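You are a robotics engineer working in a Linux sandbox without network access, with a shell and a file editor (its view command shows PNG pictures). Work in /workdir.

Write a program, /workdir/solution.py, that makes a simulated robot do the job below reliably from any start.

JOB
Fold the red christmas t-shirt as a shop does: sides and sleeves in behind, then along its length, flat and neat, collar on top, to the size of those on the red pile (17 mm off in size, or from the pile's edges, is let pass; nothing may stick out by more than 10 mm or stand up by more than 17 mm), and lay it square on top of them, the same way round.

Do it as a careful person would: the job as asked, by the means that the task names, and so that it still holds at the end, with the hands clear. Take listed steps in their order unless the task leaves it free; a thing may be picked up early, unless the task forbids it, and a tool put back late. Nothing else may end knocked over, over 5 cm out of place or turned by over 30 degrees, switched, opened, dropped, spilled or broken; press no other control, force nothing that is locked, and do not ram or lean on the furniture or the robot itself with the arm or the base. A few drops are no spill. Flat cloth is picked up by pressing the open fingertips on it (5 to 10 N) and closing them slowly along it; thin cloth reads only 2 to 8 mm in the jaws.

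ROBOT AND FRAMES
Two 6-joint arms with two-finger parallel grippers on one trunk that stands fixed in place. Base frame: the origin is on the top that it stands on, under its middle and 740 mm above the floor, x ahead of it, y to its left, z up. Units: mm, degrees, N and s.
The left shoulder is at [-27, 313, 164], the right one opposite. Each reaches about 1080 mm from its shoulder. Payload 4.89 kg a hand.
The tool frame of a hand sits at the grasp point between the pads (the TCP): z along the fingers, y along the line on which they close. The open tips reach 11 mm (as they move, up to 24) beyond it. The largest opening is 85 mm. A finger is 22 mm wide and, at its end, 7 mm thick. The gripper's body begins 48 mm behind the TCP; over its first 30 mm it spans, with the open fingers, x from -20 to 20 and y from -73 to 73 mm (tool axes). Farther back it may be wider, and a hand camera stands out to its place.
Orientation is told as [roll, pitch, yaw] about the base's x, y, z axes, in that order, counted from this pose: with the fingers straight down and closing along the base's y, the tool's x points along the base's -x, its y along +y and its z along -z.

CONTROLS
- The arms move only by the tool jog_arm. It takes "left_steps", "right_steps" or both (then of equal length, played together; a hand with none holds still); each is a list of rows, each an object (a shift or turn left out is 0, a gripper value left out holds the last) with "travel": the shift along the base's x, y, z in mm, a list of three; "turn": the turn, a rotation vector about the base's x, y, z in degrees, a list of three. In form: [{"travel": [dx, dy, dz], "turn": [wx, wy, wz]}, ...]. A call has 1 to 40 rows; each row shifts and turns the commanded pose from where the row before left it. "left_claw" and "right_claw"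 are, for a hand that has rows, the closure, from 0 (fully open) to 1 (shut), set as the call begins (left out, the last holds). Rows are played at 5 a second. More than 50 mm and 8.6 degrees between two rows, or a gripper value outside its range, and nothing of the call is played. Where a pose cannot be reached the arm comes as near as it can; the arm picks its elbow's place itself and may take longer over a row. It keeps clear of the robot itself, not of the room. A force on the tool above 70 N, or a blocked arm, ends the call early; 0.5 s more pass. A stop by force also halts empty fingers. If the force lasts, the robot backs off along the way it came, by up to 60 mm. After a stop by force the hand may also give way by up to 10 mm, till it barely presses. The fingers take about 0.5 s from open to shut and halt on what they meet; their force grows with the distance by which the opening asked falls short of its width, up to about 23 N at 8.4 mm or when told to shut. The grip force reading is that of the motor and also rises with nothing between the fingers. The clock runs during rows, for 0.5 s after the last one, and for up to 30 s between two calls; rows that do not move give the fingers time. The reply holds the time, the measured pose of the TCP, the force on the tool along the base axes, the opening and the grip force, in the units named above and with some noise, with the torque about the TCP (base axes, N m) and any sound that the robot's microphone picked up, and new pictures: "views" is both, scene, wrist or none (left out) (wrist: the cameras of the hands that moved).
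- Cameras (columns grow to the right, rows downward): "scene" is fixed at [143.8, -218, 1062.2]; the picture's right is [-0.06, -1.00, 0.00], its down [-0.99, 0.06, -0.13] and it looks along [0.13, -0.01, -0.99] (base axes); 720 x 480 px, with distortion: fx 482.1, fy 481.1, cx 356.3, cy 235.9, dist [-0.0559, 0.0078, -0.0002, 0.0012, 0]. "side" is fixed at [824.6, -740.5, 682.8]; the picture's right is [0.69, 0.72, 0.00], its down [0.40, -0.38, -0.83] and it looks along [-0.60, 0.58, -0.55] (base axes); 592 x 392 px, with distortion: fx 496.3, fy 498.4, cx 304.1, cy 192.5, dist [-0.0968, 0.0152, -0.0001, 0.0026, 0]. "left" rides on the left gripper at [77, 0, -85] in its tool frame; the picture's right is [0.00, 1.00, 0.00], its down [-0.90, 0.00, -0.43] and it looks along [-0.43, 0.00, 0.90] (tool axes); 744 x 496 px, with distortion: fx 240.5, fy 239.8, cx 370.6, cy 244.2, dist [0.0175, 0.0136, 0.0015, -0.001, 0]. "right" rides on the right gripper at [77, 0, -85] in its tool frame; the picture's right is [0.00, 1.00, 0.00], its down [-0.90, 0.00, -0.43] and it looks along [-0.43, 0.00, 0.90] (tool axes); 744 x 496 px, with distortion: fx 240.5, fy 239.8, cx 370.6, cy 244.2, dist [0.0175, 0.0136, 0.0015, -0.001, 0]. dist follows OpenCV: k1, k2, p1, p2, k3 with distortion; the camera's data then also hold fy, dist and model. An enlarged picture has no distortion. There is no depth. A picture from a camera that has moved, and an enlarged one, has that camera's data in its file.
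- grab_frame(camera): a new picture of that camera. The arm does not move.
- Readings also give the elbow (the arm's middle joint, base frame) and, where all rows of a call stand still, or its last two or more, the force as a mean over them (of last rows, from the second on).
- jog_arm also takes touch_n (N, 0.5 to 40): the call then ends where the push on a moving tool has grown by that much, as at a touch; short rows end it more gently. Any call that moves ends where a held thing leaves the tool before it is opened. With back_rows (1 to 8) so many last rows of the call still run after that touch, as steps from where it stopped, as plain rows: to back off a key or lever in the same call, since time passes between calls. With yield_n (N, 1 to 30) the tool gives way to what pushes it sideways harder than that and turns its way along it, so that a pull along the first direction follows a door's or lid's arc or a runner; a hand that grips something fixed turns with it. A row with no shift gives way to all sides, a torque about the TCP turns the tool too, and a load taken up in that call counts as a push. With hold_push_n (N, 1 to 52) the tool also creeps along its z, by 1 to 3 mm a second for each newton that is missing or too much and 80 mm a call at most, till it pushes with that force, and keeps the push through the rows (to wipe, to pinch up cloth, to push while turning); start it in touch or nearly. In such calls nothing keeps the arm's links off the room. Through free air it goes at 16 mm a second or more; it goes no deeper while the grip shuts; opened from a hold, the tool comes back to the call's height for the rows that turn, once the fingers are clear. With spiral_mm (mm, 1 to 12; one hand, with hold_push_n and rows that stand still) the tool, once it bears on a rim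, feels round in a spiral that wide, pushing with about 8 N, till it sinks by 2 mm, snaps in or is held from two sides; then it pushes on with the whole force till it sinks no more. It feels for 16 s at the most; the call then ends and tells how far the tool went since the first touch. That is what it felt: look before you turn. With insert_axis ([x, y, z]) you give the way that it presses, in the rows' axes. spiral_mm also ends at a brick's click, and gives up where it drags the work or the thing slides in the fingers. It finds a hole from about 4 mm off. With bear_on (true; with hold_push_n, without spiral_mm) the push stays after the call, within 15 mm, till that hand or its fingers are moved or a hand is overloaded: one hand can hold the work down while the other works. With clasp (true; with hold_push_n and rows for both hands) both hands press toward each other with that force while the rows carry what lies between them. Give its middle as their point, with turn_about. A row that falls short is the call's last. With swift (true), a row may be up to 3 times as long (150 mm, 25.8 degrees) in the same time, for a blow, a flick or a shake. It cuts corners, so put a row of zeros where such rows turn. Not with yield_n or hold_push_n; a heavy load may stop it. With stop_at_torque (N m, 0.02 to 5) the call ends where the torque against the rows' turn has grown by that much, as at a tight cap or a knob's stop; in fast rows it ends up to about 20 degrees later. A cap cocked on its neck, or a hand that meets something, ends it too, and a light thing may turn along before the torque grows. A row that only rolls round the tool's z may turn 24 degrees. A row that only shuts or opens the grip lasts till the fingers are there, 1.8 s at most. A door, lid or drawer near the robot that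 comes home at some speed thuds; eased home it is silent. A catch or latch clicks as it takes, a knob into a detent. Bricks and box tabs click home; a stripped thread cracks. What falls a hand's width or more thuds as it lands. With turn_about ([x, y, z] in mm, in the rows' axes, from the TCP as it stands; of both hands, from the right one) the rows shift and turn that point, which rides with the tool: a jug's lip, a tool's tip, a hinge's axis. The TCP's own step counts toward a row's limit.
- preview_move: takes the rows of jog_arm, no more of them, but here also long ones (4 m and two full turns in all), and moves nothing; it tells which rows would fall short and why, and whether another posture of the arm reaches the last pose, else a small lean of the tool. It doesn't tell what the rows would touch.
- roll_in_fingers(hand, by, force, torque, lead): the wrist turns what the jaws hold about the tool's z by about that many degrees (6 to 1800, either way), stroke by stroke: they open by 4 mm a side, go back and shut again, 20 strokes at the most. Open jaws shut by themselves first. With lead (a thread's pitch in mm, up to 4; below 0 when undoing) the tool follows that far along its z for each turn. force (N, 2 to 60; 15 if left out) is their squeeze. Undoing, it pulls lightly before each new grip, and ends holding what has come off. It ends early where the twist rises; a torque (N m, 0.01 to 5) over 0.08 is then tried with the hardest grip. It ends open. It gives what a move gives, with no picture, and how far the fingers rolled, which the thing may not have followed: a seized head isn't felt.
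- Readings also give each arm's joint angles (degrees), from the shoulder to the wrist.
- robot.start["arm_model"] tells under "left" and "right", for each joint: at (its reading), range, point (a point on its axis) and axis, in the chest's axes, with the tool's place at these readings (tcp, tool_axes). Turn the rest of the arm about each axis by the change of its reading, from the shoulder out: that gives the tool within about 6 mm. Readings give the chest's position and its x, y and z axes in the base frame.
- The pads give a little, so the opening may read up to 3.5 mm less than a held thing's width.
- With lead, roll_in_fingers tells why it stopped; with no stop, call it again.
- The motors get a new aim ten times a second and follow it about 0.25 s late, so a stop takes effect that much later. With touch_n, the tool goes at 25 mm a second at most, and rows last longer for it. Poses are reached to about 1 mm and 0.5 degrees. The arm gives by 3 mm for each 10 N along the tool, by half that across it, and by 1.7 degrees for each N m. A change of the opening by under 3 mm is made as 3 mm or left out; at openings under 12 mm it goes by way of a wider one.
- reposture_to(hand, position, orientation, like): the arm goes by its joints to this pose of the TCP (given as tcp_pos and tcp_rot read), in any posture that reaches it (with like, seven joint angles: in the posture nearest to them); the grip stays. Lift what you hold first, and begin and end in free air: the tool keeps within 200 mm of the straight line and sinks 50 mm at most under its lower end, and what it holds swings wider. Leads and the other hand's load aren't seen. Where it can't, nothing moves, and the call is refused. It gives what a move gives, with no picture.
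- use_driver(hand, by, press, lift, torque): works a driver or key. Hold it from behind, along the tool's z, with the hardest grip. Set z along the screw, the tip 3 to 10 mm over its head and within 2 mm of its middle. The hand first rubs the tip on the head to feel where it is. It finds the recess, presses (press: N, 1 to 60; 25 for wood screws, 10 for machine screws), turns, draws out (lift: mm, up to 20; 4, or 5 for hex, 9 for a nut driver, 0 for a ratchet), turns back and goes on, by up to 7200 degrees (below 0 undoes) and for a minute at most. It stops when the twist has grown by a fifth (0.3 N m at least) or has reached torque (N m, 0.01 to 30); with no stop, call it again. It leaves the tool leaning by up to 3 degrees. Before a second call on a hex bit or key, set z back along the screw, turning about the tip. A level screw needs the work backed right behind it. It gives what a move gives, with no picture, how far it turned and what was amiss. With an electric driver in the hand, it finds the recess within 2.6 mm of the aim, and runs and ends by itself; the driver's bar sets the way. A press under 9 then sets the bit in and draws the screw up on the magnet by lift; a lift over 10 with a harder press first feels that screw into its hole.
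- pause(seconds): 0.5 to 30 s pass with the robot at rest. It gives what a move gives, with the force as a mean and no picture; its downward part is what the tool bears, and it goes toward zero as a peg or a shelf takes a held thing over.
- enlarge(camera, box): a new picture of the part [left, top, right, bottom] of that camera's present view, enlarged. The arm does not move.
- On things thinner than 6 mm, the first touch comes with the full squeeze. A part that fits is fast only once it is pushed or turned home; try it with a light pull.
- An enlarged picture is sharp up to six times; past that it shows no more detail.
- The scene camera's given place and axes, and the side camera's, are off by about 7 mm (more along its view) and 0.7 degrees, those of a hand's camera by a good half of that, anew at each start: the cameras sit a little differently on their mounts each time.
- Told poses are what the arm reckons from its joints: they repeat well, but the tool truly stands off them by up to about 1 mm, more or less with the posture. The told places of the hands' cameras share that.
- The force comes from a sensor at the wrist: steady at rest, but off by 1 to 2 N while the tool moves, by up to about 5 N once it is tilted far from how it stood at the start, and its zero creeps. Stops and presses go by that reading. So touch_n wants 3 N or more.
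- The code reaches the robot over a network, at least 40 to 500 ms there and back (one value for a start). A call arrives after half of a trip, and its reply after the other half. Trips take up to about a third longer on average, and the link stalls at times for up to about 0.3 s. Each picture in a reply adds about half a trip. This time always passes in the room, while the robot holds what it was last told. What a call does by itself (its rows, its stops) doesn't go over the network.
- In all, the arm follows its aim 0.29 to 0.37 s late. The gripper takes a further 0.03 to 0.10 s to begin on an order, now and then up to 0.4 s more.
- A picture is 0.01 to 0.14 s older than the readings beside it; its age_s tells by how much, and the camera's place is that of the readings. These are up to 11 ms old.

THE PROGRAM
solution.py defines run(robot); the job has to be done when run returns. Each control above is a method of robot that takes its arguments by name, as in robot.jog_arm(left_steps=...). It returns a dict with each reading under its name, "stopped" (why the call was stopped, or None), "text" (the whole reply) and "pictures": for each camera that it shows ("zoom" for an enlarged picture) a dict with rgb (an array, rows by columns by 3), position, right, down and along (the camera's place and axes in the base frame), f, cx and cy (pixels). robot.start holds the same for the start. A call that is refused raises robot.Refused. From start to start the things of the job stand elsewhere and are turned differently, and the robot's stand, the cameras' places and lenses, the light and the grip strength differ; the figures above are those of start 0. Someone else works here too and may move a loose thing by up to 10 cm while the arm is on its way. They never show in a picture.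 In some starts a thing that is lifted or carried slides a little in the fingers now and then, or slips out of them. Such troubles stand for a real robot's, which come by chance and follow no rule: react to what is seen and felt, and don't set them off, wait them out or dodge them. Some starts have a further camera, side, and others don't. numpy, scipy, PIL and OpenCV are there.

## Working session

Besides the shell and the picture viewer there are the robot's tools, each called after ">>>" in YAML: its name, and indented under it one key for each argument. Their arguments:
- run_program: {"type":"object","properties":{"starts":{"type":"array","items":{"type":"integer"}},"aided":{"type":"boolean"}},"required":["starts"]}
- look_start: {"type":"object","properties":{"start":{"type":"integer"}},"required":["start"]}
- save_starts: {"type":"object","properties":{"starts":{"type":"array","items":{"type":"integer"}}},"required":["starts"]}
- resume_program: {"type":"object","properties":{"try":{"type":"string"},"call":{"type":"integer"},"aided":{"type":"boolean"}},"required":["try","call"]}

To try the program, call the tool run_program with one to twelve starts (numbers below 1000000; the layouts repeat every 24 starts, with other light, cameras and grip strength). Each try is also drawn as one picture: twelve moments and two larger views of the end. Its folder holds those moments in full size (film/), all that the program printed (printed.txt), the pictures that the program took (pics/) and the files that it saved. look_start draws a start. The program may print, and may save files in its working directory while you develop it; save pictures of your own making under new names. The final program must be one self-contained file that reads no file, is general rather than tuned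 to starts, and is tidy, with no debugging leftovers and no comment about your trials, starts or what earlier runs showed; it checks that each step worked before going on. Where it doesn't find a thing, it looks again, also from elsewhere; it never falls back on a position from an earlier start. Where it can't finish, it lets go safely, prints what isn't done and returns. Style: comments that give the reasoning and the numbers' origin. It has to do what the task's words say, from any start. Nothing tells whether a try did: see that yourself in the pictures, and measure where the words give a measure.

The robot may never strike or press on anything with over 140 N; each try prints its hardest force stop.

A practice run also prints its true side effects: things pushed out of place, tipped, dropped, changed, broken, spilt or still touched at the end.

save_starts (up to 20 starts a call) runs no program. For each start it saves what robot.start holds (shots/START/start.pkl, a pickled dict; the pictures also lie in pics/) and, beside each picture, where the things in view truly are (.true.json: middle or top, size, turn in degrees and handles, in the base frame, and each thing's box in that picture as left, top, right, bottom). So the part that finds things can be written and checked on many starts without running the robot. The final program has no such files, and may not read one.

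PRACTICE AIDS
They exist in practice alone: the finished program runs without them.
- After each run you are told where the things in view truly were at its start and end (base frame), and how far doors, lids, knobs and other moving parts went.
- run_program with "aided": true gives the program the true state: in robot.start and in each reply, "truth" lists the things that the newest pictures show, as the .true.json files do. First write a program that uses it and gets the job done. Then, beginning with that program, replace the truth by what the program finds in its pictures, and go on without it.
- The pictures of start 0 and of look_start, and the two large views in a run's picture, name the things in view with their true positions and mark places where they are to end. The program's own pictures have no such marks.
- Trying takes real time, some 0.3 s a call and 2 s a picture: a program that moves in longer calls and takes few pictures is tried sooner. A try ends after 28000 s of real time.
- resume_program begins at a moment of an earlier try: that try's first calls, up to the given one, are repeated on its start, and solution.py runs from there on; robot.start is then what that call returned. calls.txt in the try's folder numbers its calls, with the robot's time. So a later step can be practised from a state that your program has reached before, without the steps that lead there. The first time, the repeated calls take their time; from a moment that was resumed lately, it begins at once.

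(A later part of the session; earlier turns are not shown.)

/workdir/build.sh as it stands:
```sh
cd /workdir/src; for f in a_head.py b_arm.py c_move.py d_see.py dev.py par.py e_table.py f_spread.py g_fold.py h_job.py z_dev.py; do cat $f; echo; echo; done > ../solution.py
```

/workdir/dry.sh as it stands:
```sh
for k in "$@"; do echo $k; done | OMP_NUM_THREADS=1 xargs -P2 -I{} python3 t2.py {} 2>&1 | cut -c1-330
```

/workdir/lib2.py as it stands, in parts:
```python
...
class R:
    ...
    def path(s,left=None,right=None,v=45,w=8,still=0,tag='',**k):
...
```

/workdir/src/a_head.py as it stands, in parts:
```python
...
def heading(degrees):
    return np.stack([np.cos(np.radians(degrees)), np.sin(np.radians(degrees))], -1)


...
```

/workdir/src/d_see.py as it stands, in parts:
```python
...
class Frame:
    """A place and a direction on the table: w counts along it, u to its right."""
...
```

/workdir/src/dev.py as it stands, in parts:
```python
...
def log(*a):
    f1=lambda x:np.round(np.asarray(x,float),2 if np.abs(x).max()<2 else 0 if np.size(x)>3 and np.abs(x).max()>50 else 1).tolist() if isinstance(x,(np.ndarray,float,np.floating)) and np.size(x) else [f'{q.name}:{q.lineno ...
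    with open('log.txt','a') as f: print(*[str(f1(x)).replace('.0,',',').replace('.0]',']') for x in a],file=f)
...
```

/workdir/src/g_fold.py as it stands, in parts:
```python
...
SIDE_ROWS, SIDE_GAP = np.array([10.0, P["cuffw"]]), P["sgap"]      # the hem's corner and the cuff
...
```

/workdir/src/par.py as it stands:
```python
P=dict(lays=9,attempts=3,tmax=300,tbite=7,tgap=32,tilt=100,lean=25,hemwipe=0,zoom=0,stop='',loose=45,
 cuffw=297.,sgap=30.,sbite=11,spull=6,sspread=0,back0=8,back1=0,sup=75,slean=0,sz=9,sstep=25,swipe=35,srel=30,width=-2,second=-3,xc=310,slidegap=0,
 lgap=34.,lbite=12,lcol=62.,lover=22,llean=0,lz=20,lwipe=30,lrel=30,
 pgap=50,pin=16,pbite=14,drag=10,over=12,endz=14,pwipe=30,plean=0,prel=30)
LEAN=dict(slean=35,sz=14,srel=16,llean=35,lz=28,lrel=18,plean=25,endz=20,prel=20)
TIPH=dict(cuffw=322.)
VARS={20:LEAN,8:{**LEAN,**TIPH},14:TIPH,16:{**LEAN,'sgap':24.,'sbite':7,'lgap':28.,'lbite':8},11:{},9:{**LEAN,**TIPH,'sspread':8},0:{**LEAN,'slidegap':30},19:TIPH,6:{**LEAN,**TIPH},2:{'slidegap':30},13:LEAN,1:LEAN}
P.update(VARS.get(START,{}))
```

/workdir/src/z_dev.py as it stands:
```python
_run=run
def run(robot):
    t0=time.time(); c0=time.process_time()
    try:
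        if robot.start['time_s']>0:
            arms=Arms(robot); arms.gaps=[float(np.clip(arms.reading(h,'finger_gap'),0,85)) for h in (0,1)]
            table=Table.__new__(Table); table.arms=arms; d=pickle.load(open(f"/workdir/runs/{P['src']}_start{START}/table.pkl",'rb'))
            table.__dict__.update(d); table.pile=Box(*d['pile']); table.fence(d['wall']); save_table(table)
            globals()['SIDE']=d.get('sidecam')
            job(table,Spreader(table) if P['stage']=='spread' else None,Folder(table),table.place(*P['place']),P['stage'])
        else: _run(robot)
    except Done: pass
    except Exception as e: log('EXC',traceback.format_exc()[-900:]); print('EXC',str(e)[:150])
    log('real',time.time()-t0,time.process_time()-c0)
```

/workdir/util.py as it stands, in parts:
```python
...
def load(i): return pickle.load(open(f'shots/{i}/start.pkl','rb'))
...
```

```bash
cd /workdir && time sh dry.sh 1 2 4 5 6 7 8 9 11 13 14 16 18 19 21 23
```

```text
1 t 196.8 real 21.9 21.7 ['37.0 [01]', '30.5 [01]', '2.3 [1]', '0.01 [0]', '48.7 [01]', '13.9 [10]', '36.9 [01]', '33.9 [01]', '15.5 [01] ', '8.6 [01]', '19.4 [01]', '29.3 [01]'] layouts [270.5, 25.9] [285.5, 25.9] [0.21, -0.98]
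2 t 197.6 real 26.0 25.7 ['27.3 [01] ', '7.7 [1]', '0.01 [0]', '69.1 [01]', '12.6 [10]', '27.7 [01] ', '27.3 [01] ', '7.7 [01] ', '0.45 [01]', '6.7 [01]', '13.2 [01]'] layouts [270.5, 46.4] [270.5, 46.4] [0.21, -0.98]
5 t 179.8 real 20.1 19.9 ['13.5 [10] ', '0.35 [0]', '0.0 [1]', '45.7 [01]', '8.3 [10]', '13.9 [10] ', '13.9 [10] ', '4.0 [10]', '1.37 [01]', '47.8 [10]'] layouts [330, -62] [330, -62] [0.17, 0.98]
4 t 216.6 real 37.4 37.1 ['117.5 [01]', '47.1 [01] ', '35.2 [01] ', '31.4 [01] ', '1.82 [1]', '0.01 [0]', '69.1 [01]', '21.4 [10]', '121.9 [01]', '16.1 [01]', '14.1 [10]', '32.1 [01] ', '31.7 [01] ', '29.0 [01]', '0.5 [01]', '7.2 [01]', '17.5 [10] '] layouts [228.5, 32.6] [273.5, 32.6] [0.21, -0.98]
6 t 201.2 real 19.9 19.7 ['15.2 [01]', '0.16 [1]', '0.01 [0]', '60.1 [01]', '9.1 [10]', '15.3 [01]', '16.2 [01]', '5.0 [01]', '3.9 [01]', '17.9 [01]', '44.3 [01]'] layouts [270.5, 110] [270.5, 110] [0.21, -0.98]
8 t 187.0 real 19.7 19.5 ['14.6 [10]', '3.4 [0]', '0.0 [1]', '58.8 [01]', '7.4 [10]', '14.9 [10]', '17.1 [10]', '22.1 [10]', '3.6 [01]', '54.6 [10]'] layouts [330, -76.9] [330, -76.9] [0.17, 0.98]
can_fold [(863, -6), (45484, -96), (44901, -104), (45337, -95), (44871, -104), (45303, -96), (899, -11), (504, -5), (494, -4), (915, -9), (505, -5), (491, -4)]
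   0 [[124, -344, 0, 80, 33, 39], [126, -49, 0, 101, -9, 9]] -4 Lfinger-baseR
   1 [[120, -344, 14, 85, 42, 47], [122, -50, 14, 102, -8, 5]] -3 Lfinger-baseR
   2 [[118, -345, 14, 86, 42, 48], [120, -51, 14, 103, -8, 3]] -4 Lfinger-baseR
   3 [[171, -333, 62, 101, 30, 31], [141, -46, 34, 102, -8, -3]] 14 Lwrist3-Rwrist1
   4 [[234, -319, 85, 102, 23, 21], [166, -40, 44, 102, -9, -5]] 17 Lwrist2-Rwrist1
   5 [[297, -306, 50, 102, 17, 11], [183, -37, 29, 102, -8, -5]] 21 Lwrist2-Rwrist1
   6 [[328, -299, 9, 102, 15, 8], [196, -34, 9, 102, -8, -4]] 22 Lwrist2-Rwrist1
can_fold [(355, 0), (44666, -100), (45186, -105), (44508, -99), (45060, -104), (44506, -99), (557, -4), (273, 1), (279, 0), (582, -2), (285, 1), (285, 1)]
   0 [[139, -344, 0, -92, 27, 37], [141, -49, 0, -77, -7, 16]] 1 Lfinger-baseR
   1 [[135, -344, 14, -89, 42, 40], [137, -50, 14, -77, -7, 9]] 4 Lfinger-baseR
   2 [[133, -345, 14, -90, 44, 39], [135, -51, 14, -77, -7, 6]] 3 Lfinger-baseR
   3 [[186, -333, 62, -78, 33, 25], [156, -46, 34, -78, -9, -2]] 14 Lwrist1-Rwrist1
   4 [[249, -319, 85, -78, 26, 15], [181, -40, 44, -78, -10, -4]] 20 Lwrist2-Rwrist1
   5 [[312, -306, 50, -78, 17, 7], [198, -37, 29, -78, -10, -2]] 14 Lwrist2-Rwrist1
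   6 [[343, -299, 9, -78, 13, 4], [211, -34, 9, -78, -10, -1]] 14 Lwrist2-Rwrist1
can_fold [(45901, -104), (45478, -95), (44995, -104), (45315, -96), (44737, -104), (45396, -97), (910, -11), (518, -6), (498, -4), (935, -9), (519, -6), (504, -4)]
   0 [[123, -343, 0, 80, 30, 41], [126, -49, 0, -75, -8, 16]] -4 Lfinger-baseR
   1 [[119, -344, 14, 86, 40, 49], [122, -50, 14, -77, -7, 9]] -3 Lfinger-baseR
   2 [[117, -344, 14, 86, 41, 49], [120, -50, 14, -77, -7, 6]] -4 Lfinger-baseR
   3 [[170, -333, 62, 101, 32, 32], [141, -46, 34, -78, -9, 0]] 18 Lroll
   4 [[233, -319, 85, 102, 25, 22], [165, -40, 44, -78, -10, -3]] 17 Lwrist1-Rwrist1
   5 [[296, -306, 50, 102, 18, 11], [183, -37, 29, -78, -9, -2]] 14 Lwrist2-Rwrist1
   6 [[327, -299, 9, 102, 16, 8], [195, -34, 9, -78, -8, -2]] 19 Lwrist2-Rwrist1
7 t 218.4 real 42.0 41.7 ['128.3 [01]', '55.0 [01] ', '33.8 [01] ', '0.04 [1]', '0.01 [0]', '70.4 [01]', '17.1 [10]', '17.4 [01]', '13.7 [10]', '117.2 [10]', '34.5 [01] ', '33.1 [01] ', '29.9 [01]', '0.59 [01]', '10.0 [01]', '17.6 [10] '] layouts [270.5, -7.3] [330.5, -7.3] [0.17, -0.99]
9 t 195.0 real 21.0 20.8 ['11.2 [10]', '0.98 [0]', '0.0 [1]', '54.9 [01]', '7.6 [10]', '11.6 [10]', '13.4 [10]', '0.5 [10] ', '22.0 [10]', '7.5 [01]', '76.1 [10]'] layouts [316.5, -106.7] [316.5, -106.7] [0.18, 0.98]
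11 t 180.6 real 20.8 20.6 ['11.2 [10]', '0.04 [0]', '0.0 [1]', '45.5 [01]', '7.7 [10]', '11.6 [10]', '11.4 [10]', '3.3 [10]', '2.4 [01]', '33.0 [10]'] layouts [330, -73.7] [330, -73.7] [0.17, 0.98]
13 t 198.5 real 22.4 22.2 ['39.2 [10]', '30.9 [10]', '0.48 [0]', '0.01 [1]', '94.6 [01]', '17.1 [10]', '39.6 [10]', '38.7 [10]', '7.4 [10] ', '17.6 [10]', '32.6 [01]', '79.2 [10]'] layouts [264, -24.8] [279, -24.8] [0.15, 0.99]
14 t 180.6 real 19.0 18.8 ['8.5 [10]', '0.37 [0]', '0.0 [1]', '52.3 [01]', '5.8 [10]', '8.9 [10]', '10.3 [10]', '19.1 [10]', '1.99 [01]', '45.9 [10]'] layouts [330, -110] [330, -110] [0.17, 0.98]
16 t 182.6 real 17.8 17.7 ['5.3 [10]', '0.29 [0]', '0.0 [1]', '51.9 [01]', '5.6 [10]', '5.7 [10]', '5.7 [10]', '8.4 [10]', '3.6 [01]', '24.3 [10]'] layouts [330, -110] [330, -110] [0.17, 0.98]
18 t 194.5 real 22.8 22.5 ['19.8 [10] ', '45.2 [0]', '0.0 [1]', '63.0 [01]', '9.9 [10]', '20.2 [10] ', '19.9 [10] ', '1.03 [10] ', '6.9 [10]', '2.7 [01]', '61.1 [10]'] layouts [316.5, -45.3] [316.5, -45.3] [0.18, 0.98]
19 t 191.8 real 23.4 23.3 ['20.3 [01] ', '1.66 [1]', '0.01 [0]', '53.7 [01]', '10.1 [10]', '20.4 [01] ', '21.3 [01] ', '7.0 [01] ', '0.9 [01]', '6.1 [01]', '11.8 [01]'] layouts [270.5, 92.3] [270.5, 92.3] [0.21, -0.98]
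21 t 189.0 real 24.6 24.4 ['20.4 [01] ', '0.44 [1]', '0.01 [0]', '56.7 [01]', '11.2 [10]', '20.8 [01] ', '20.4 [01] ', '12.0 [01] ', '0.9 [01]', '5.8 [01]', '13.7 [01]'] layouts [270.5, 70.3] [270.5, 70.3] [0.21, -0.98]
23 t 215.0 real 30.7 30.6 ['464.7 [01]', '70.2 [10] ', '37.2 [10] ', '30.0 [10]', '0.46 [0]', '0.0 [1]', '82.3 [01]', '18.4 [10]', '456.7 [01]', '26.6 [01]', '108.3 [10]', '23.4 [10]', '30.3 [10]', '30.2 [10]', '0.8 [10] ', '4.1 [10]', '1.39 [01]', '14.8 [01]'] layouts [330, 33.6] [375, 33.6] [0.08, 1]
real	3m25.665s
user	6m30.808s
sys	0m3.314s
```

```bash
cd /workdir && grep -B3 "snap 6 " runs/013_start20/log.txt | cut -c1-150; grep grab runs/013_start20/calls.txt | tail -9; python3 - <<'E'
exec(''.join(open(f'src/{f}.py').read() for f in ('a_head','b_arm','c_move','d_see')))
import pickle
f=Frame((264,-224),heading(20.)); st=pickle.load(open('shots/20/start.pkl','rb'))
p=st['pictures'].get('side')
pickle.dump(dict(mounts=np.array([[-.7,.7,.3,-.1,.4,.1],[2.8,.1,-.1,-.3,-.1,0]]),end=657.,wall=649.,top=38.,tree=np.array([209.,-243]),side=1.0,border=-99.,pile=(f(*(np.array([91,111])*[[-1,-1],[1,-1],[1,1],[-1,1]]).T),f.axis),sidecam={k:v for k,v in p.items() if k!='rgb'}),open('runs/013_start20/table.pkl','wb'))
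E
cat >> src/par.py <<'E'
if os.path.exists('/workdir/resume.py'): RESUME=eval(open('/workdir/resume.py').read())
E
python3 - <<'E'
s=open('/workdir/src/z_dev.py').read()
s=s.replace("        if robot.start['time_s']>0:\n","        if robot.start['time_s']>0:\n            global SIDE_GAP\n            P.update(RESUME); SIDE_ROWS[1]=P['cuffw']; SIDE_GAP=P['sgap']; log(RESUME)\n")
open('/workdir/src/z_dev.py','w').write(s)
s=open('/workdir/src/par.py').read()
s=s.replace("if os.path.exists('/workdir/resume.py'): RESUME=eval(open('/workdir/resume.py').read())","RESUME=dict(src='013',stage='spread',place=(360,110),stop='strip')")
open('/workdir/src/par.py','w').write(s)
E
sh build.sh
```

```text
    T [[493, -100, 15], [192, -60, 25], [175, 252, 1], [576, 194, 1]] [407, 314, 2] 0.91 32.0
   shirt/look 189.3 | [483,128,380,0,15,0] F[-2,0,0] 85.2/0 | [390,-420,260,-10,0,0] F[0,0,0] 24.8/0
    T [[486, -122, 17], [180, -76, 15], [175, 252, 1], [576, 194, 1]] [407, 314, 2] 0.92 32.0
snap 6 shirt top 32.0
52 125.9 s grab_frame
59 141.6 s grab_frame
67 161.3 s grab_frame
76 189.4 s grab_frame
84 209.0 s grab_frame
92 226.7 s grab_frame
100 248.2 s grab_frame
102 250.5 s grab_frame
114 280.4 s grab_frame
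```

>>> run_program:
  starts: [0,1,2,6,19,8,9,11,13,14,16,20]
  aided: true

```text
start 0: the program ran to its end; ended at 325 s after 187 calls; force stops 0; side effects: none; picture: runs/014_start0/film.png
truly, at the start (base frame, mm): red christmas t-shirt middle [228.0, -138.0, 26.0], its own corners (two of the hem, then the upper outer ends) [[211.0, -130.0, 1.0], [241.0, -189.0, 1.0], [260.0, -227.0, 5.0], [167.0, -60.0, 1.0]], the middle of its top edge [220.0, -252.0, 1.0], 24% lying open
truly, at the end (base frame, mm): red christmas t-shirt middle [322.0, -172.0, 28.0], its own corners (two of the hem, then the upper outer ends) [[394.0, -236.0, 12.0], [430.0, -146.0, 9.0], [359.0, -190.0, 28.0], [363.0, -152.0, 9.0]], the middle of its top edge [405.0, -199.0, 40.0], 18% lying open; folded red t-shirt middle [128.0, 219.0, 31.0], turned 116.0 degrees; folded red t-shirt middle [121.0, 214.0, 10.0], turned 114.0 degrees
Trouble: a hand holds no cloth
Trouble: a hand holds no cloth

start 1: the program ran to its end; ended at 428 s after 228 calls; force stops 0; side effects: none; picture: runs/014_start1/film.png
truly, at the start (base frame, mm): red christmas t-shirt middle [124.0, -143.0, 26.0], its own corners (two of the hem, then the upper outer ends) [[105.0, -142.0, 1.0], [155.0, -186.0, 1.0], [187.0, -214.0, 5.0], [39.0, -93.0, 1.0]], the middle of its top edge [160.0, -252.0, 1.0], 24% lying open
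truly, at the end (base frame, mm): red christmas t-shirt middle [260.0, -207.0, 5.0], its own corners (two of the hem, then the upper outer ends) [[175.0, 14.0, 6.0], [366.0, 13.0, 12.0], [480.0, -289.0, -7.0], [159.0, -336.0, 9.0]], the middle of its top edge [263.0, -409.0, 6.0], 78% lying open; folded red t-shirt middle [186.0, 177.0, 10.0], turned 111.0 degrees; folded red t-shirt middle [194.0, 184.0, 31.0], turned 114.0 degrees
Trouble: a move ended early: out of reach
Trouble: a move ended early: out of reach

start 2: the program ran to its end; ended at 296 s after 170 calls; force stops 0; side effects: none; picture: runs/014_start2/film.png
truly, at the start (base frame, mm): red christmas t-shirt middle [160.0, -120.0, 26.0], its own corners (two of the hem, then the upper outer ends) [[141.0, -122.0, 1.0], [196.0, -160.0, 1.0], [231.0, -183.0, 5.0], [69.0, -82.0, 1.0]], the middle of its top edge [209.0, -225.0, 1.0], 24% lying open; folded red t-shirt middle [264.0, 175.0, 31.0], turned 86.0 degrees; folded red t-shirt middle [254.0, 176.0, 10.0], turned 83.0 degrees
truly, at the end (base frame, mm): red christmas t-shirt middle [298.0, 221.0, 51.0], its own corners (two of the hem, then the upper outer ends) [[186.0, 142.0, 52.0], [214.0, 186.0, 48.0], [265.0, 246.0, 69.0], [437.0, 214.0, 1.0]], the middle of its top edge [232.0, 300.0, 38.0], 34% lying open; folded red t-shirt middle [264.0, 175.0, 31.0], turned 86.0 degrees; folded red t-shirt middle [254.0, 176.0, 10.0], turned 83.0 degrees

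start 6: the program ran to its end; ended at 392 s after 221 calls; force stops 0; side effects: none; picture: runs/014_start6/film.png
truly, at the start (base frame, mm): red christmas t-shirt middle [217.0, 20.0, 26.0], its own corners (two of the hem, then the upper outer ends) [[199.0, 26.0, 1.0], [234.0, -31.0, 1.0], [256.0, -66.0, 5.0], [149.0, 92.0, 1.0]], the middle of its top edge [219.0, -95.0, 1.0], 24% lying open; folded red t-shirt middle [308.0, 364.0, 31.0], turned 91.0 degrees; folded red t-shirt middle [298.0, 361.0, 10.0], turned 88.0 degrees
truly, at the end (base frame, mm): red christmas t-shirt middle [398.0, 328.0, 11.0], its own corners (two of the hem, then the upper outer ends) [[250.0, 299.0, 45.0], [274.0, 431.0, 45.0], [454.0, 477.0, -130.0], [440.0, 224.0, 28.0]], the middle of its top edge [462.0, 227.0, -91.0], 42% lying open; folded red t-shirt middle [308.0, 364.0, 31.0], turned 91.0 degrees; folded red t-shirt middle [298.0, 361.0, 10.0], turned 88.0 degrees

start 19: the program ran to its end; ended at 299 s after 151 calls; force stops 0; side effects: none; picture: runs/014_start19/film.png
truly, at the start (base frame, mm): red christmas t-shirt middle [165.0, -84.0, 26.0], its own corners (two of the hem, then the upper outer ends) [[148.0, -74.0, 1.0], [172.0, -137.0, 1.0], [187.0, -176.0, 5.0], [112.0, 0.0, 1.0]], the middle of its top edge [146.0, -197.0, 1.0], 24% lying open; folded red t-shirt middle [297.0, 217.0, 31.0], turned 88.0 degrees; folded red t-shirt middle [287.0, 216.0, 10.0], turned 85.0 degrees
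truly, at the end (base frame, mm): red christmas t-shirt middle [346.0, 138.0, 36.0], its own corners (two of the hem, then the upper outer ends) [[220.0, 166.0, 62.0], [231.0, 246.0, 52.0], [380.0, 74.0, 25.0], [379.0, 94.0, 13.0]], the middle of its top edge [434.0, 4.0, 2.0], 40% lying open; folded red t-shirt middle [297.0, 217.0, 31.0], turned 88.0 degrees; folded red t-shirt middle [287.0, 216.0, 10.0], turned 85.0 degrees

start 8: the program ran to its end; ended at 272 s after 150 calls; force stops 0; side effects: none; picture: runs/014_start8/film.png
truly, at the start (base frame, mm): red christmas t-shirt middle [227.0, 110.0, 26.0], its own corners (two of the hem, then the upper outer ends) [[243.0, 100.0, 1.0], [221.0, 163.0, 1.0], [206.0, 202.0, 5.0], [278.0, 25.0, 1.0]], the middle of its top edge [248.0, 223.0, 1.0], 24% lying open
truly, at the end (base frame, mm): red christmas t-shirt middle [377.0, 146.0, 4.0], its own corners (two of the hem, then the upper outer ends) [[470.0, -111.0, 10.0], [179.0, -31.0, 14.0], [183.0, 319.0, 8.0], [542.0, 213.0, 8.0]], the middle of its top edge [435.0, 332.0, 2.0], 93% lying open; folded red t-shirt middle [155.0, -209.0, 10.0], turned -98.0 degrees; folded red t-shirt middle [145.0, -207.0, 31.0], turned -95.0 degrees
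Trouble: a hand holds no cloth
Trouble: a hand holds no cloth
Trouble: a hand holds no cloth

start 9: the program ran to its end; ended at 419 s after 242 calls; force stops 0; side effects: none; picture: runs/014_start9/film.png
truly, at the start (base frame, mm): red christmas t-shirt middle [218.0, 116.0, 26.0], its own corners (two of the hem, then the upper outer ends) [[235.0, 108.0, 1.0], [206.0, 168.0, 1.0], [188.0, 206.0, 5.0], [277.0, 37.0, 1.0]], the middle of its top edge [228.0, 231.0, 1.0], 24% lying open
truly, at the end (base frame, mm): red christmas t-shirt middle [338.0, 107.0, 5.0], its own corners (two of the hem, then the upper outer ends) [[459.0, -120.0, 9.0], [267.0, -107.0, 10.0], [327.0, 209.0, 22.0], [559.0, 210.0, 4.0]], the middle of its top edge [317.0, 308.0, 3.0], 77% lying open; folded red t-shirt middle [140.0, -234.0, 10.0], turned -94.0 degrees; folded red t-shirt middle [119.0, -241.0, 31.0], turned -99.0 degrees
Trouble: a hand holds no cloth
Trouble: a hand holds no cloth

start 11: the program ran to its end; ended at 382 s after 188 calls; force stops 0; side effects: none; picture: runs/014_start11/film.png
truly, at the start (base frame, mm): red christmas t-shirt middle [206.0, 66.0, 26.0], its own corners (two of the hem, then the upper outer ends) [[220.0, 53.0, 1.0], [211.0, 120.0, 1.0], [205.0, 161.0, 5.0], [238.0, -27.0, 1.0]], the middle of its top edge [251.0, 172.0, 1.0], 24% lying open; folded red t-shirt middle [197.0, -207.0, 31.0], turned -83.0 degrees
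truly, at the end (base frame, mm): red christmas t-shirt middle [181.0, -231.0, 63.0], its own corners (two of the hem, then the upper outer ends) [[154.0, -135.0, 49.0], [266.0, -249.0, 46.0], [194.0, -230.0, 82.0], [206.0, -229.0, 60.0]], the middle of its top edge [286.0, -183.0, 44.0], 24% lying open; folded red t-shirt middle [197.0, -207.0, 31.0], turned -83.0 degrees; folded red t-shirt middle [209.0, -198.0, 10.0], turned -86.0 degrees

start 13: the program ran to its end; ended at 339 s after 169 calls; force stops 0; side effects: none; picture: runs/014_start13/film.png
truly, at the start (base frame, mm): red christmas t-shirt middle [123.0, 162.0, 26.0], its own corners (two of the hem, then the upper outer ends) [[139.0, 152.0, 1.0], [116.0, 215.0, 1.0], [101.0, 254.0, 5.0], [175.0, 78.0, 1.0]], the middle of its top edge [143.0, 275.0, 1.0], 24% lying open; folded red t-shirt middle [176.0, -175.0, 31.0], turned -72.0 degrees; folded red t-shirt middle [185.0, -165.0, 10.0], turned -74.0 degrees
truly, at the end (base frame, mm): red christmas t-shirt middle [126.0, -112.0, 43.0], its own corners (two of the hem, then the upper outer ends) [[219.0, -119.0, 60.0], [224.0, -229.0, 80.0], [71.0, -65.0, 5.0], [92.0, -80.0, 50.0]], the middle of its top edge [81.0, 16.0, 2.0], 36% lying open; folded red t-shirt middle [179.0, -176.0, 31.0], turned -71.0 degrees; folded red t-shirt middle [187.0, -166.0, 10.0], turned -73.0 degrees

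start 14: the program ran to its end; ended at 371 s after 180 calls; force stops 0; side effects: xmas tee is still touched; picture: runs/014_start14/film.png
truly, at the start (base frame, mm): red christmas t-shirt middle [238.0, 142.0, 26.0], its own corners (two of the hem, then the upper outer ends) [[257.0, 142.0, 1.0], [204.0, 183.0, 1.0], [170.0, 208.0, 5.0], [327.0, 99.0, 1.0]], the middle of its top edge [194.0, 248.0, 1.0], 24% lying open; folded red t-shirt middle [251.0, -272.0, 31.0], turned -74.0 degrees; folded red t-shirt middle [261.0, -261.0, 10.0], turned -76.0 degrees
truly, at the end (base frame, mm): red christmas t-shirt middle [212.0, -293.0, 54.0], its own corners (two of the hem, then the upper outer ends) [[308.0, -205.0, 66.0], [344.0, -281.0, 55.0], [231.0, -237.0, 52.0], [95.0, -264.0, 1.0]], the middle of its top edge [258.0, -319.0, 84.0], 31% lying open; folded red t-shirt middle [252.0, -272.0, 31.0], turned -73.0 degrees; folded red t-shirt middle [261.0, -261.0, 10.0], turned -76.0 degrees

start 16: the program ran to its end; ended at 273 s after 153 calls; force stops 0; side effects: none; picture: runs/014_start16/film.png
truly, at the start (base frame, mm): red christmas t-shirt middle [257.0, 42.0, 26.0], its own corners (two of the hem, then the upper outer ends) [[276.0, 43.0, 1.0], [222.0, 82.0, 1.0], [187.0, 106.0, 5.0], [347.0, 2.0, 1.0]], the middle of its top edge [210.0, 147.0, 1.0], 24% lying open; folded red t-shirt middle [267.0, -276.0, 31.0], turned -99.0 degrees; folded red t-shirt middle [277.0, -279.0, 10.0], turned -101.0 degrees
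truly, at the end (base frame, mm): red christmas t-shirt middle [247.0, -281.0, 61.0], its own corners (two of the hem, then the upper outer ends) [[361.0, -229.0, 64.0], [368.0, -329.0, 59.0], [214.0, -291.0, 59.0], [260.0, -252.0, 56.0]], the middle of its top edge [259.0, -345.0, 79.0], 26% lying open; folded red t-shirt middle [267.0, -276.0, 31.0], turned -99.0 degrees; folded red t-shirt middle [277.0, -279.0, 10.0], turned -101.0 degrees

start 20: the program ran to its end; ended at 316 s after 190 calls; force stops 0; side effects: none; picture: runs/014_start20/film.png
truly, at the start (base frame, mm): red christmas t-shirt middle [243.0, 8.0, 26.0], its own corners (two of the hem, then the upper outer ends) [[260.0, 0.0, 1.0], [228.0, 59.0, 1.0], [208.0, 96.0, 5.0], [306.0, -68.0, 1.0]], the middle of its top edge [247.0, 123.0, 1.0], 24% lying open; folded red t-shirt middle [264.0, -224.0, 31.0], turned -70.0 degrees; folded red t-shirt middle [272.0, -215.0, 10.0], turned -72.0 degrees
truly, at the end (base frame, mm): red christmas t-shirt middle [254.0, -231.0, 64.0], its own corners (two of the hem, then the upper outer ends) [[281.0, -205.0, 47.0], [357.0, -224.0, 49.0], [236.0, -230.0, 69.0], [266.0, -254.0, 61.0]], the middle of its top edge [345.0, -158.0, 43.0], 23% lying open; folded red t-shirt middle [264.0, -224.0, 31.0], turned -70.0 degrees; folded red t-shirt middle [272.0, -215.0, 10.0], turned -72.0 degrees
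Trouble: a hand holds no cloth
```

>>> resume_program:
  try: "013_start20"
  call: 75
  aided: true

```text
start 20: the program ran to its end; ended at 232 s after 26 calls; force stops 0; side effects: none; picture: runs/015_start20/film.png
truly, at the start (base frame, mm): red christmas t-shirt middle [243.0, 8.0, 26.0], its own corners (two of the hem, then the upper outer ends) [[260.0, 0.0, 1.0], [228.0, 59.0, 1.0], [208.0, 96.0, 5.0], [306.0, -68.0, 1.0]], the middle of its top edge [247.0, 123.0, 1.0], 24% lying open; folded red t-shirt middle [264.0, -224.0, 31.0], turned -70.0 degrees; folded red t-shirt middle [272.0, -215.0, 10.0], turned -72.0 degrees
truly, at the end (base frame, mm): red christmas t-shirt middle [355.0, 111.0, 9.0], its own corners (two of the hem, then the upper outer ends) [[355.0, -112.0, 13.0], [278.0, -97.0, 17.0], [327.0, 193.0, 14.0], [348.0, 203.0, 35.0]], the middle of its top edge [397.0, 309.0, 2.0], 55% lying open; folded red t-shirt middle [260.0, -231.0, 31.0], turned -68.0 degrees; folded red t-shirt middle [269.0, -219.0, 10.0], turned -71.0 degrees
```

```bash
cd /workdir && ls runs | tail -20 && ls -la --time-style=full-iso runs/014_start20 | head -30 && ls -la --time-style=full-iso runs/015* | head -30 && wc -l src/*
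```

```text
013_start16
013_start19
013_start2
013_start20
013_start6
013_start8
013_start9
014_start0
014_start1
014_start11
014_start13
014_start14
014_start16
014_start19
014_start2
014_start20
014_start6
014_start8
014_start9
015_start20
total 5080
drwxr-xr-x  4 agent agent    4096 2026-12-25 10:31:33.965088786 +0000 .
drwxr-xr-x 77 agent agent    4096 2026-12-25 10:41:10.437109855 +0000 ..
-rw-r--r--  1 agent agent    4037 1970-01-01 00:00:00.000000000 +0000 calls.txt
drwxr-xr-x  2 agent agent    4096 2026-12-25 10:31:33.849088781 +0000 film
-rw-r--r--  1 agent agent 1329003 1970-01-01 00:00:00.000000000 +0000 film.png
-rw-r--r--  1 agent agent   20913 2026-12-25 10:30:52.253087261 +0000 log.txt
drwxr-xr-x  2 agent agent    4096 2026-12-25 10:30:52.228141727 +0000 pics
-rw-r--r--  1 agent agent      31 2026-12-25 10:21:56.423493184 +0000 printed.txt
-rw-r--r--  1 agent agent  160367 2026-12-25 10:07:16.449035514 +0000 s01_pile.png
-rw-r--r--  1 agent agent  157411 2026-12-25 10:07:27.617035923 +0000 s02_shirt.png
-rw-r--r--  1 agent agent  125781 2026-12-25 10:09:09.189039635 +0000 s03_tail.png
-rw-r--r--  1 agent agent  176561 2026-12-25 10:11:38.221045082 +0000 s04_shirt.png
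-rw-r--r--  1 agent agent  125630 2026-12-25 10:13:07.241048336 +0000 s05_tail.png
-rw-r--r--  1 agent agent  173932 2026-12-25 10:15:23.237053306 +0000 s06_shirt.png
-rw-r--r--  1 agent agent  131428 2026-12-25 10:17:00.725056869 +0000 s07_tail.png
-rw-r--r--  1 agent agent  177847 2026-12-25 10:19:10.693061620 +0000 s08_shirt.png
-rw-r--r--  1 agent agent  186504 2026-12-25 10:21:27.501066620 +0000 s09_shirt.png
-rw-r--r--  1 agent agent  187560 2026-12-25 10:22:35.993069123 +0000 s10_shirt.png
-rw-r--r--  1 agent agent  187108 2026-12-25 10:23:53.481704286 +0000 s11_half.png
-rw-r--r--  1 agent agent  161383 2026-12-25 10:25:31.189075526 +0000 s12_strip.png
-rw-r--r--  1 agent agent  308434 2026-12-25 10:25:32.457075573 +0000 s13_zstrip.png
-rw-r--r--  1 agent agent  159751 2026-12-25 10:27:16.621597078 +0000 s14_pile.png
-rw-r--r--  1 agent agent  160031 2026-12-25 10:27:20.885079536 +0000 s15_packet.png
-rw-r--r--  1 agent agent  291638 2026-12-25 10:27:21.777079568 +0000 s16_zpacket.png
-rw-r--r--  1 agent agent  337523 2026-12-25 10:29:43.221084738 +0000 s17_zhang.png
-rw-r--r--  1 agent agent  155655 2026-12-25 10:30:51.577087236 +0000 s18_final.png
-rw-r--r--  1 agent agent  322817 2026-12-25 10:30:52.253087261 +0000 s19_zfinal.png
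-rw-r--r--  1 agent agent   76736 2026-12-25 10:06:28.675345392 +0000 solution.py
-rw-r--r--  1 agent agent    1034 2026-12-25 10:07:16.453035515 +0000 table.pkl
total 2212
drwxr-xr-x  4 agent agent    4096 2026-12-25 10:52:56.881135675 +0000 .
drwxr-xr-x 77 agent agent    4096 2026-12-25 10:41:10.437109855 +0000 ..
-rw-r--r--  1 agent agent    1980 1970-01-01 00:00:00.000000000 +0000 calls.txt
drwxr-xr-x  2 agent agent    4096 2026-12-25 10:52:56.869135675 +0000 film
-rw-r--r--  1 agent agent 1305216 1970-01-01 00:00:00.000000000 +0000 film.png
-rw-r--r--  1 agent agent    3282 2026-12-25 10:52:30.473978936 +0000 log.txt
drwxr-xr-x  2 agent agent    4096 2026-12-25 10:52:30.450552387 +0000 pics
-rw-r--r--  1 agent agent       0 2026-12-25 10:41:10.827636556 +0000 printed.txt
-rw-r--r--  1 agent agent  186879 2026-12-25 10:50:12.305129660 +0000 s01_shirt.png
-rw-r--r--  1 agent agent  181716 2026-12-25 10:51:18.514119015 +0000 s02_half.png
-rw-r--r--  1 agent agent  166447 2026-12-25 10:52:29.715130931 +0000 s03_strip.png
-rw-r--r--  1 agent agent  311247 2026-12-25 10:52:30.465134710 +0000 s04_zstrip.png
-rw-r--r--  1 agent agent   76736 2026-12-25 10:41:10.453109856 +0000 solution.py
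-rw-r--r--  1 agent agent    1041 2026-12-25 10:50:07.113249461 +0000 table.pkl
   42 src/a_head.py
  193 src/b_arm.py
  220 src/c_move.py
  233 src/d_see.py
   46 src/dev.py
  205 src/e_table.py
  260 src/f_spread.py
  184 src/g_fold.py
   54 src/h_job.py
    9 src/par.py
   16 src/z_dev.py
 1462 total
```

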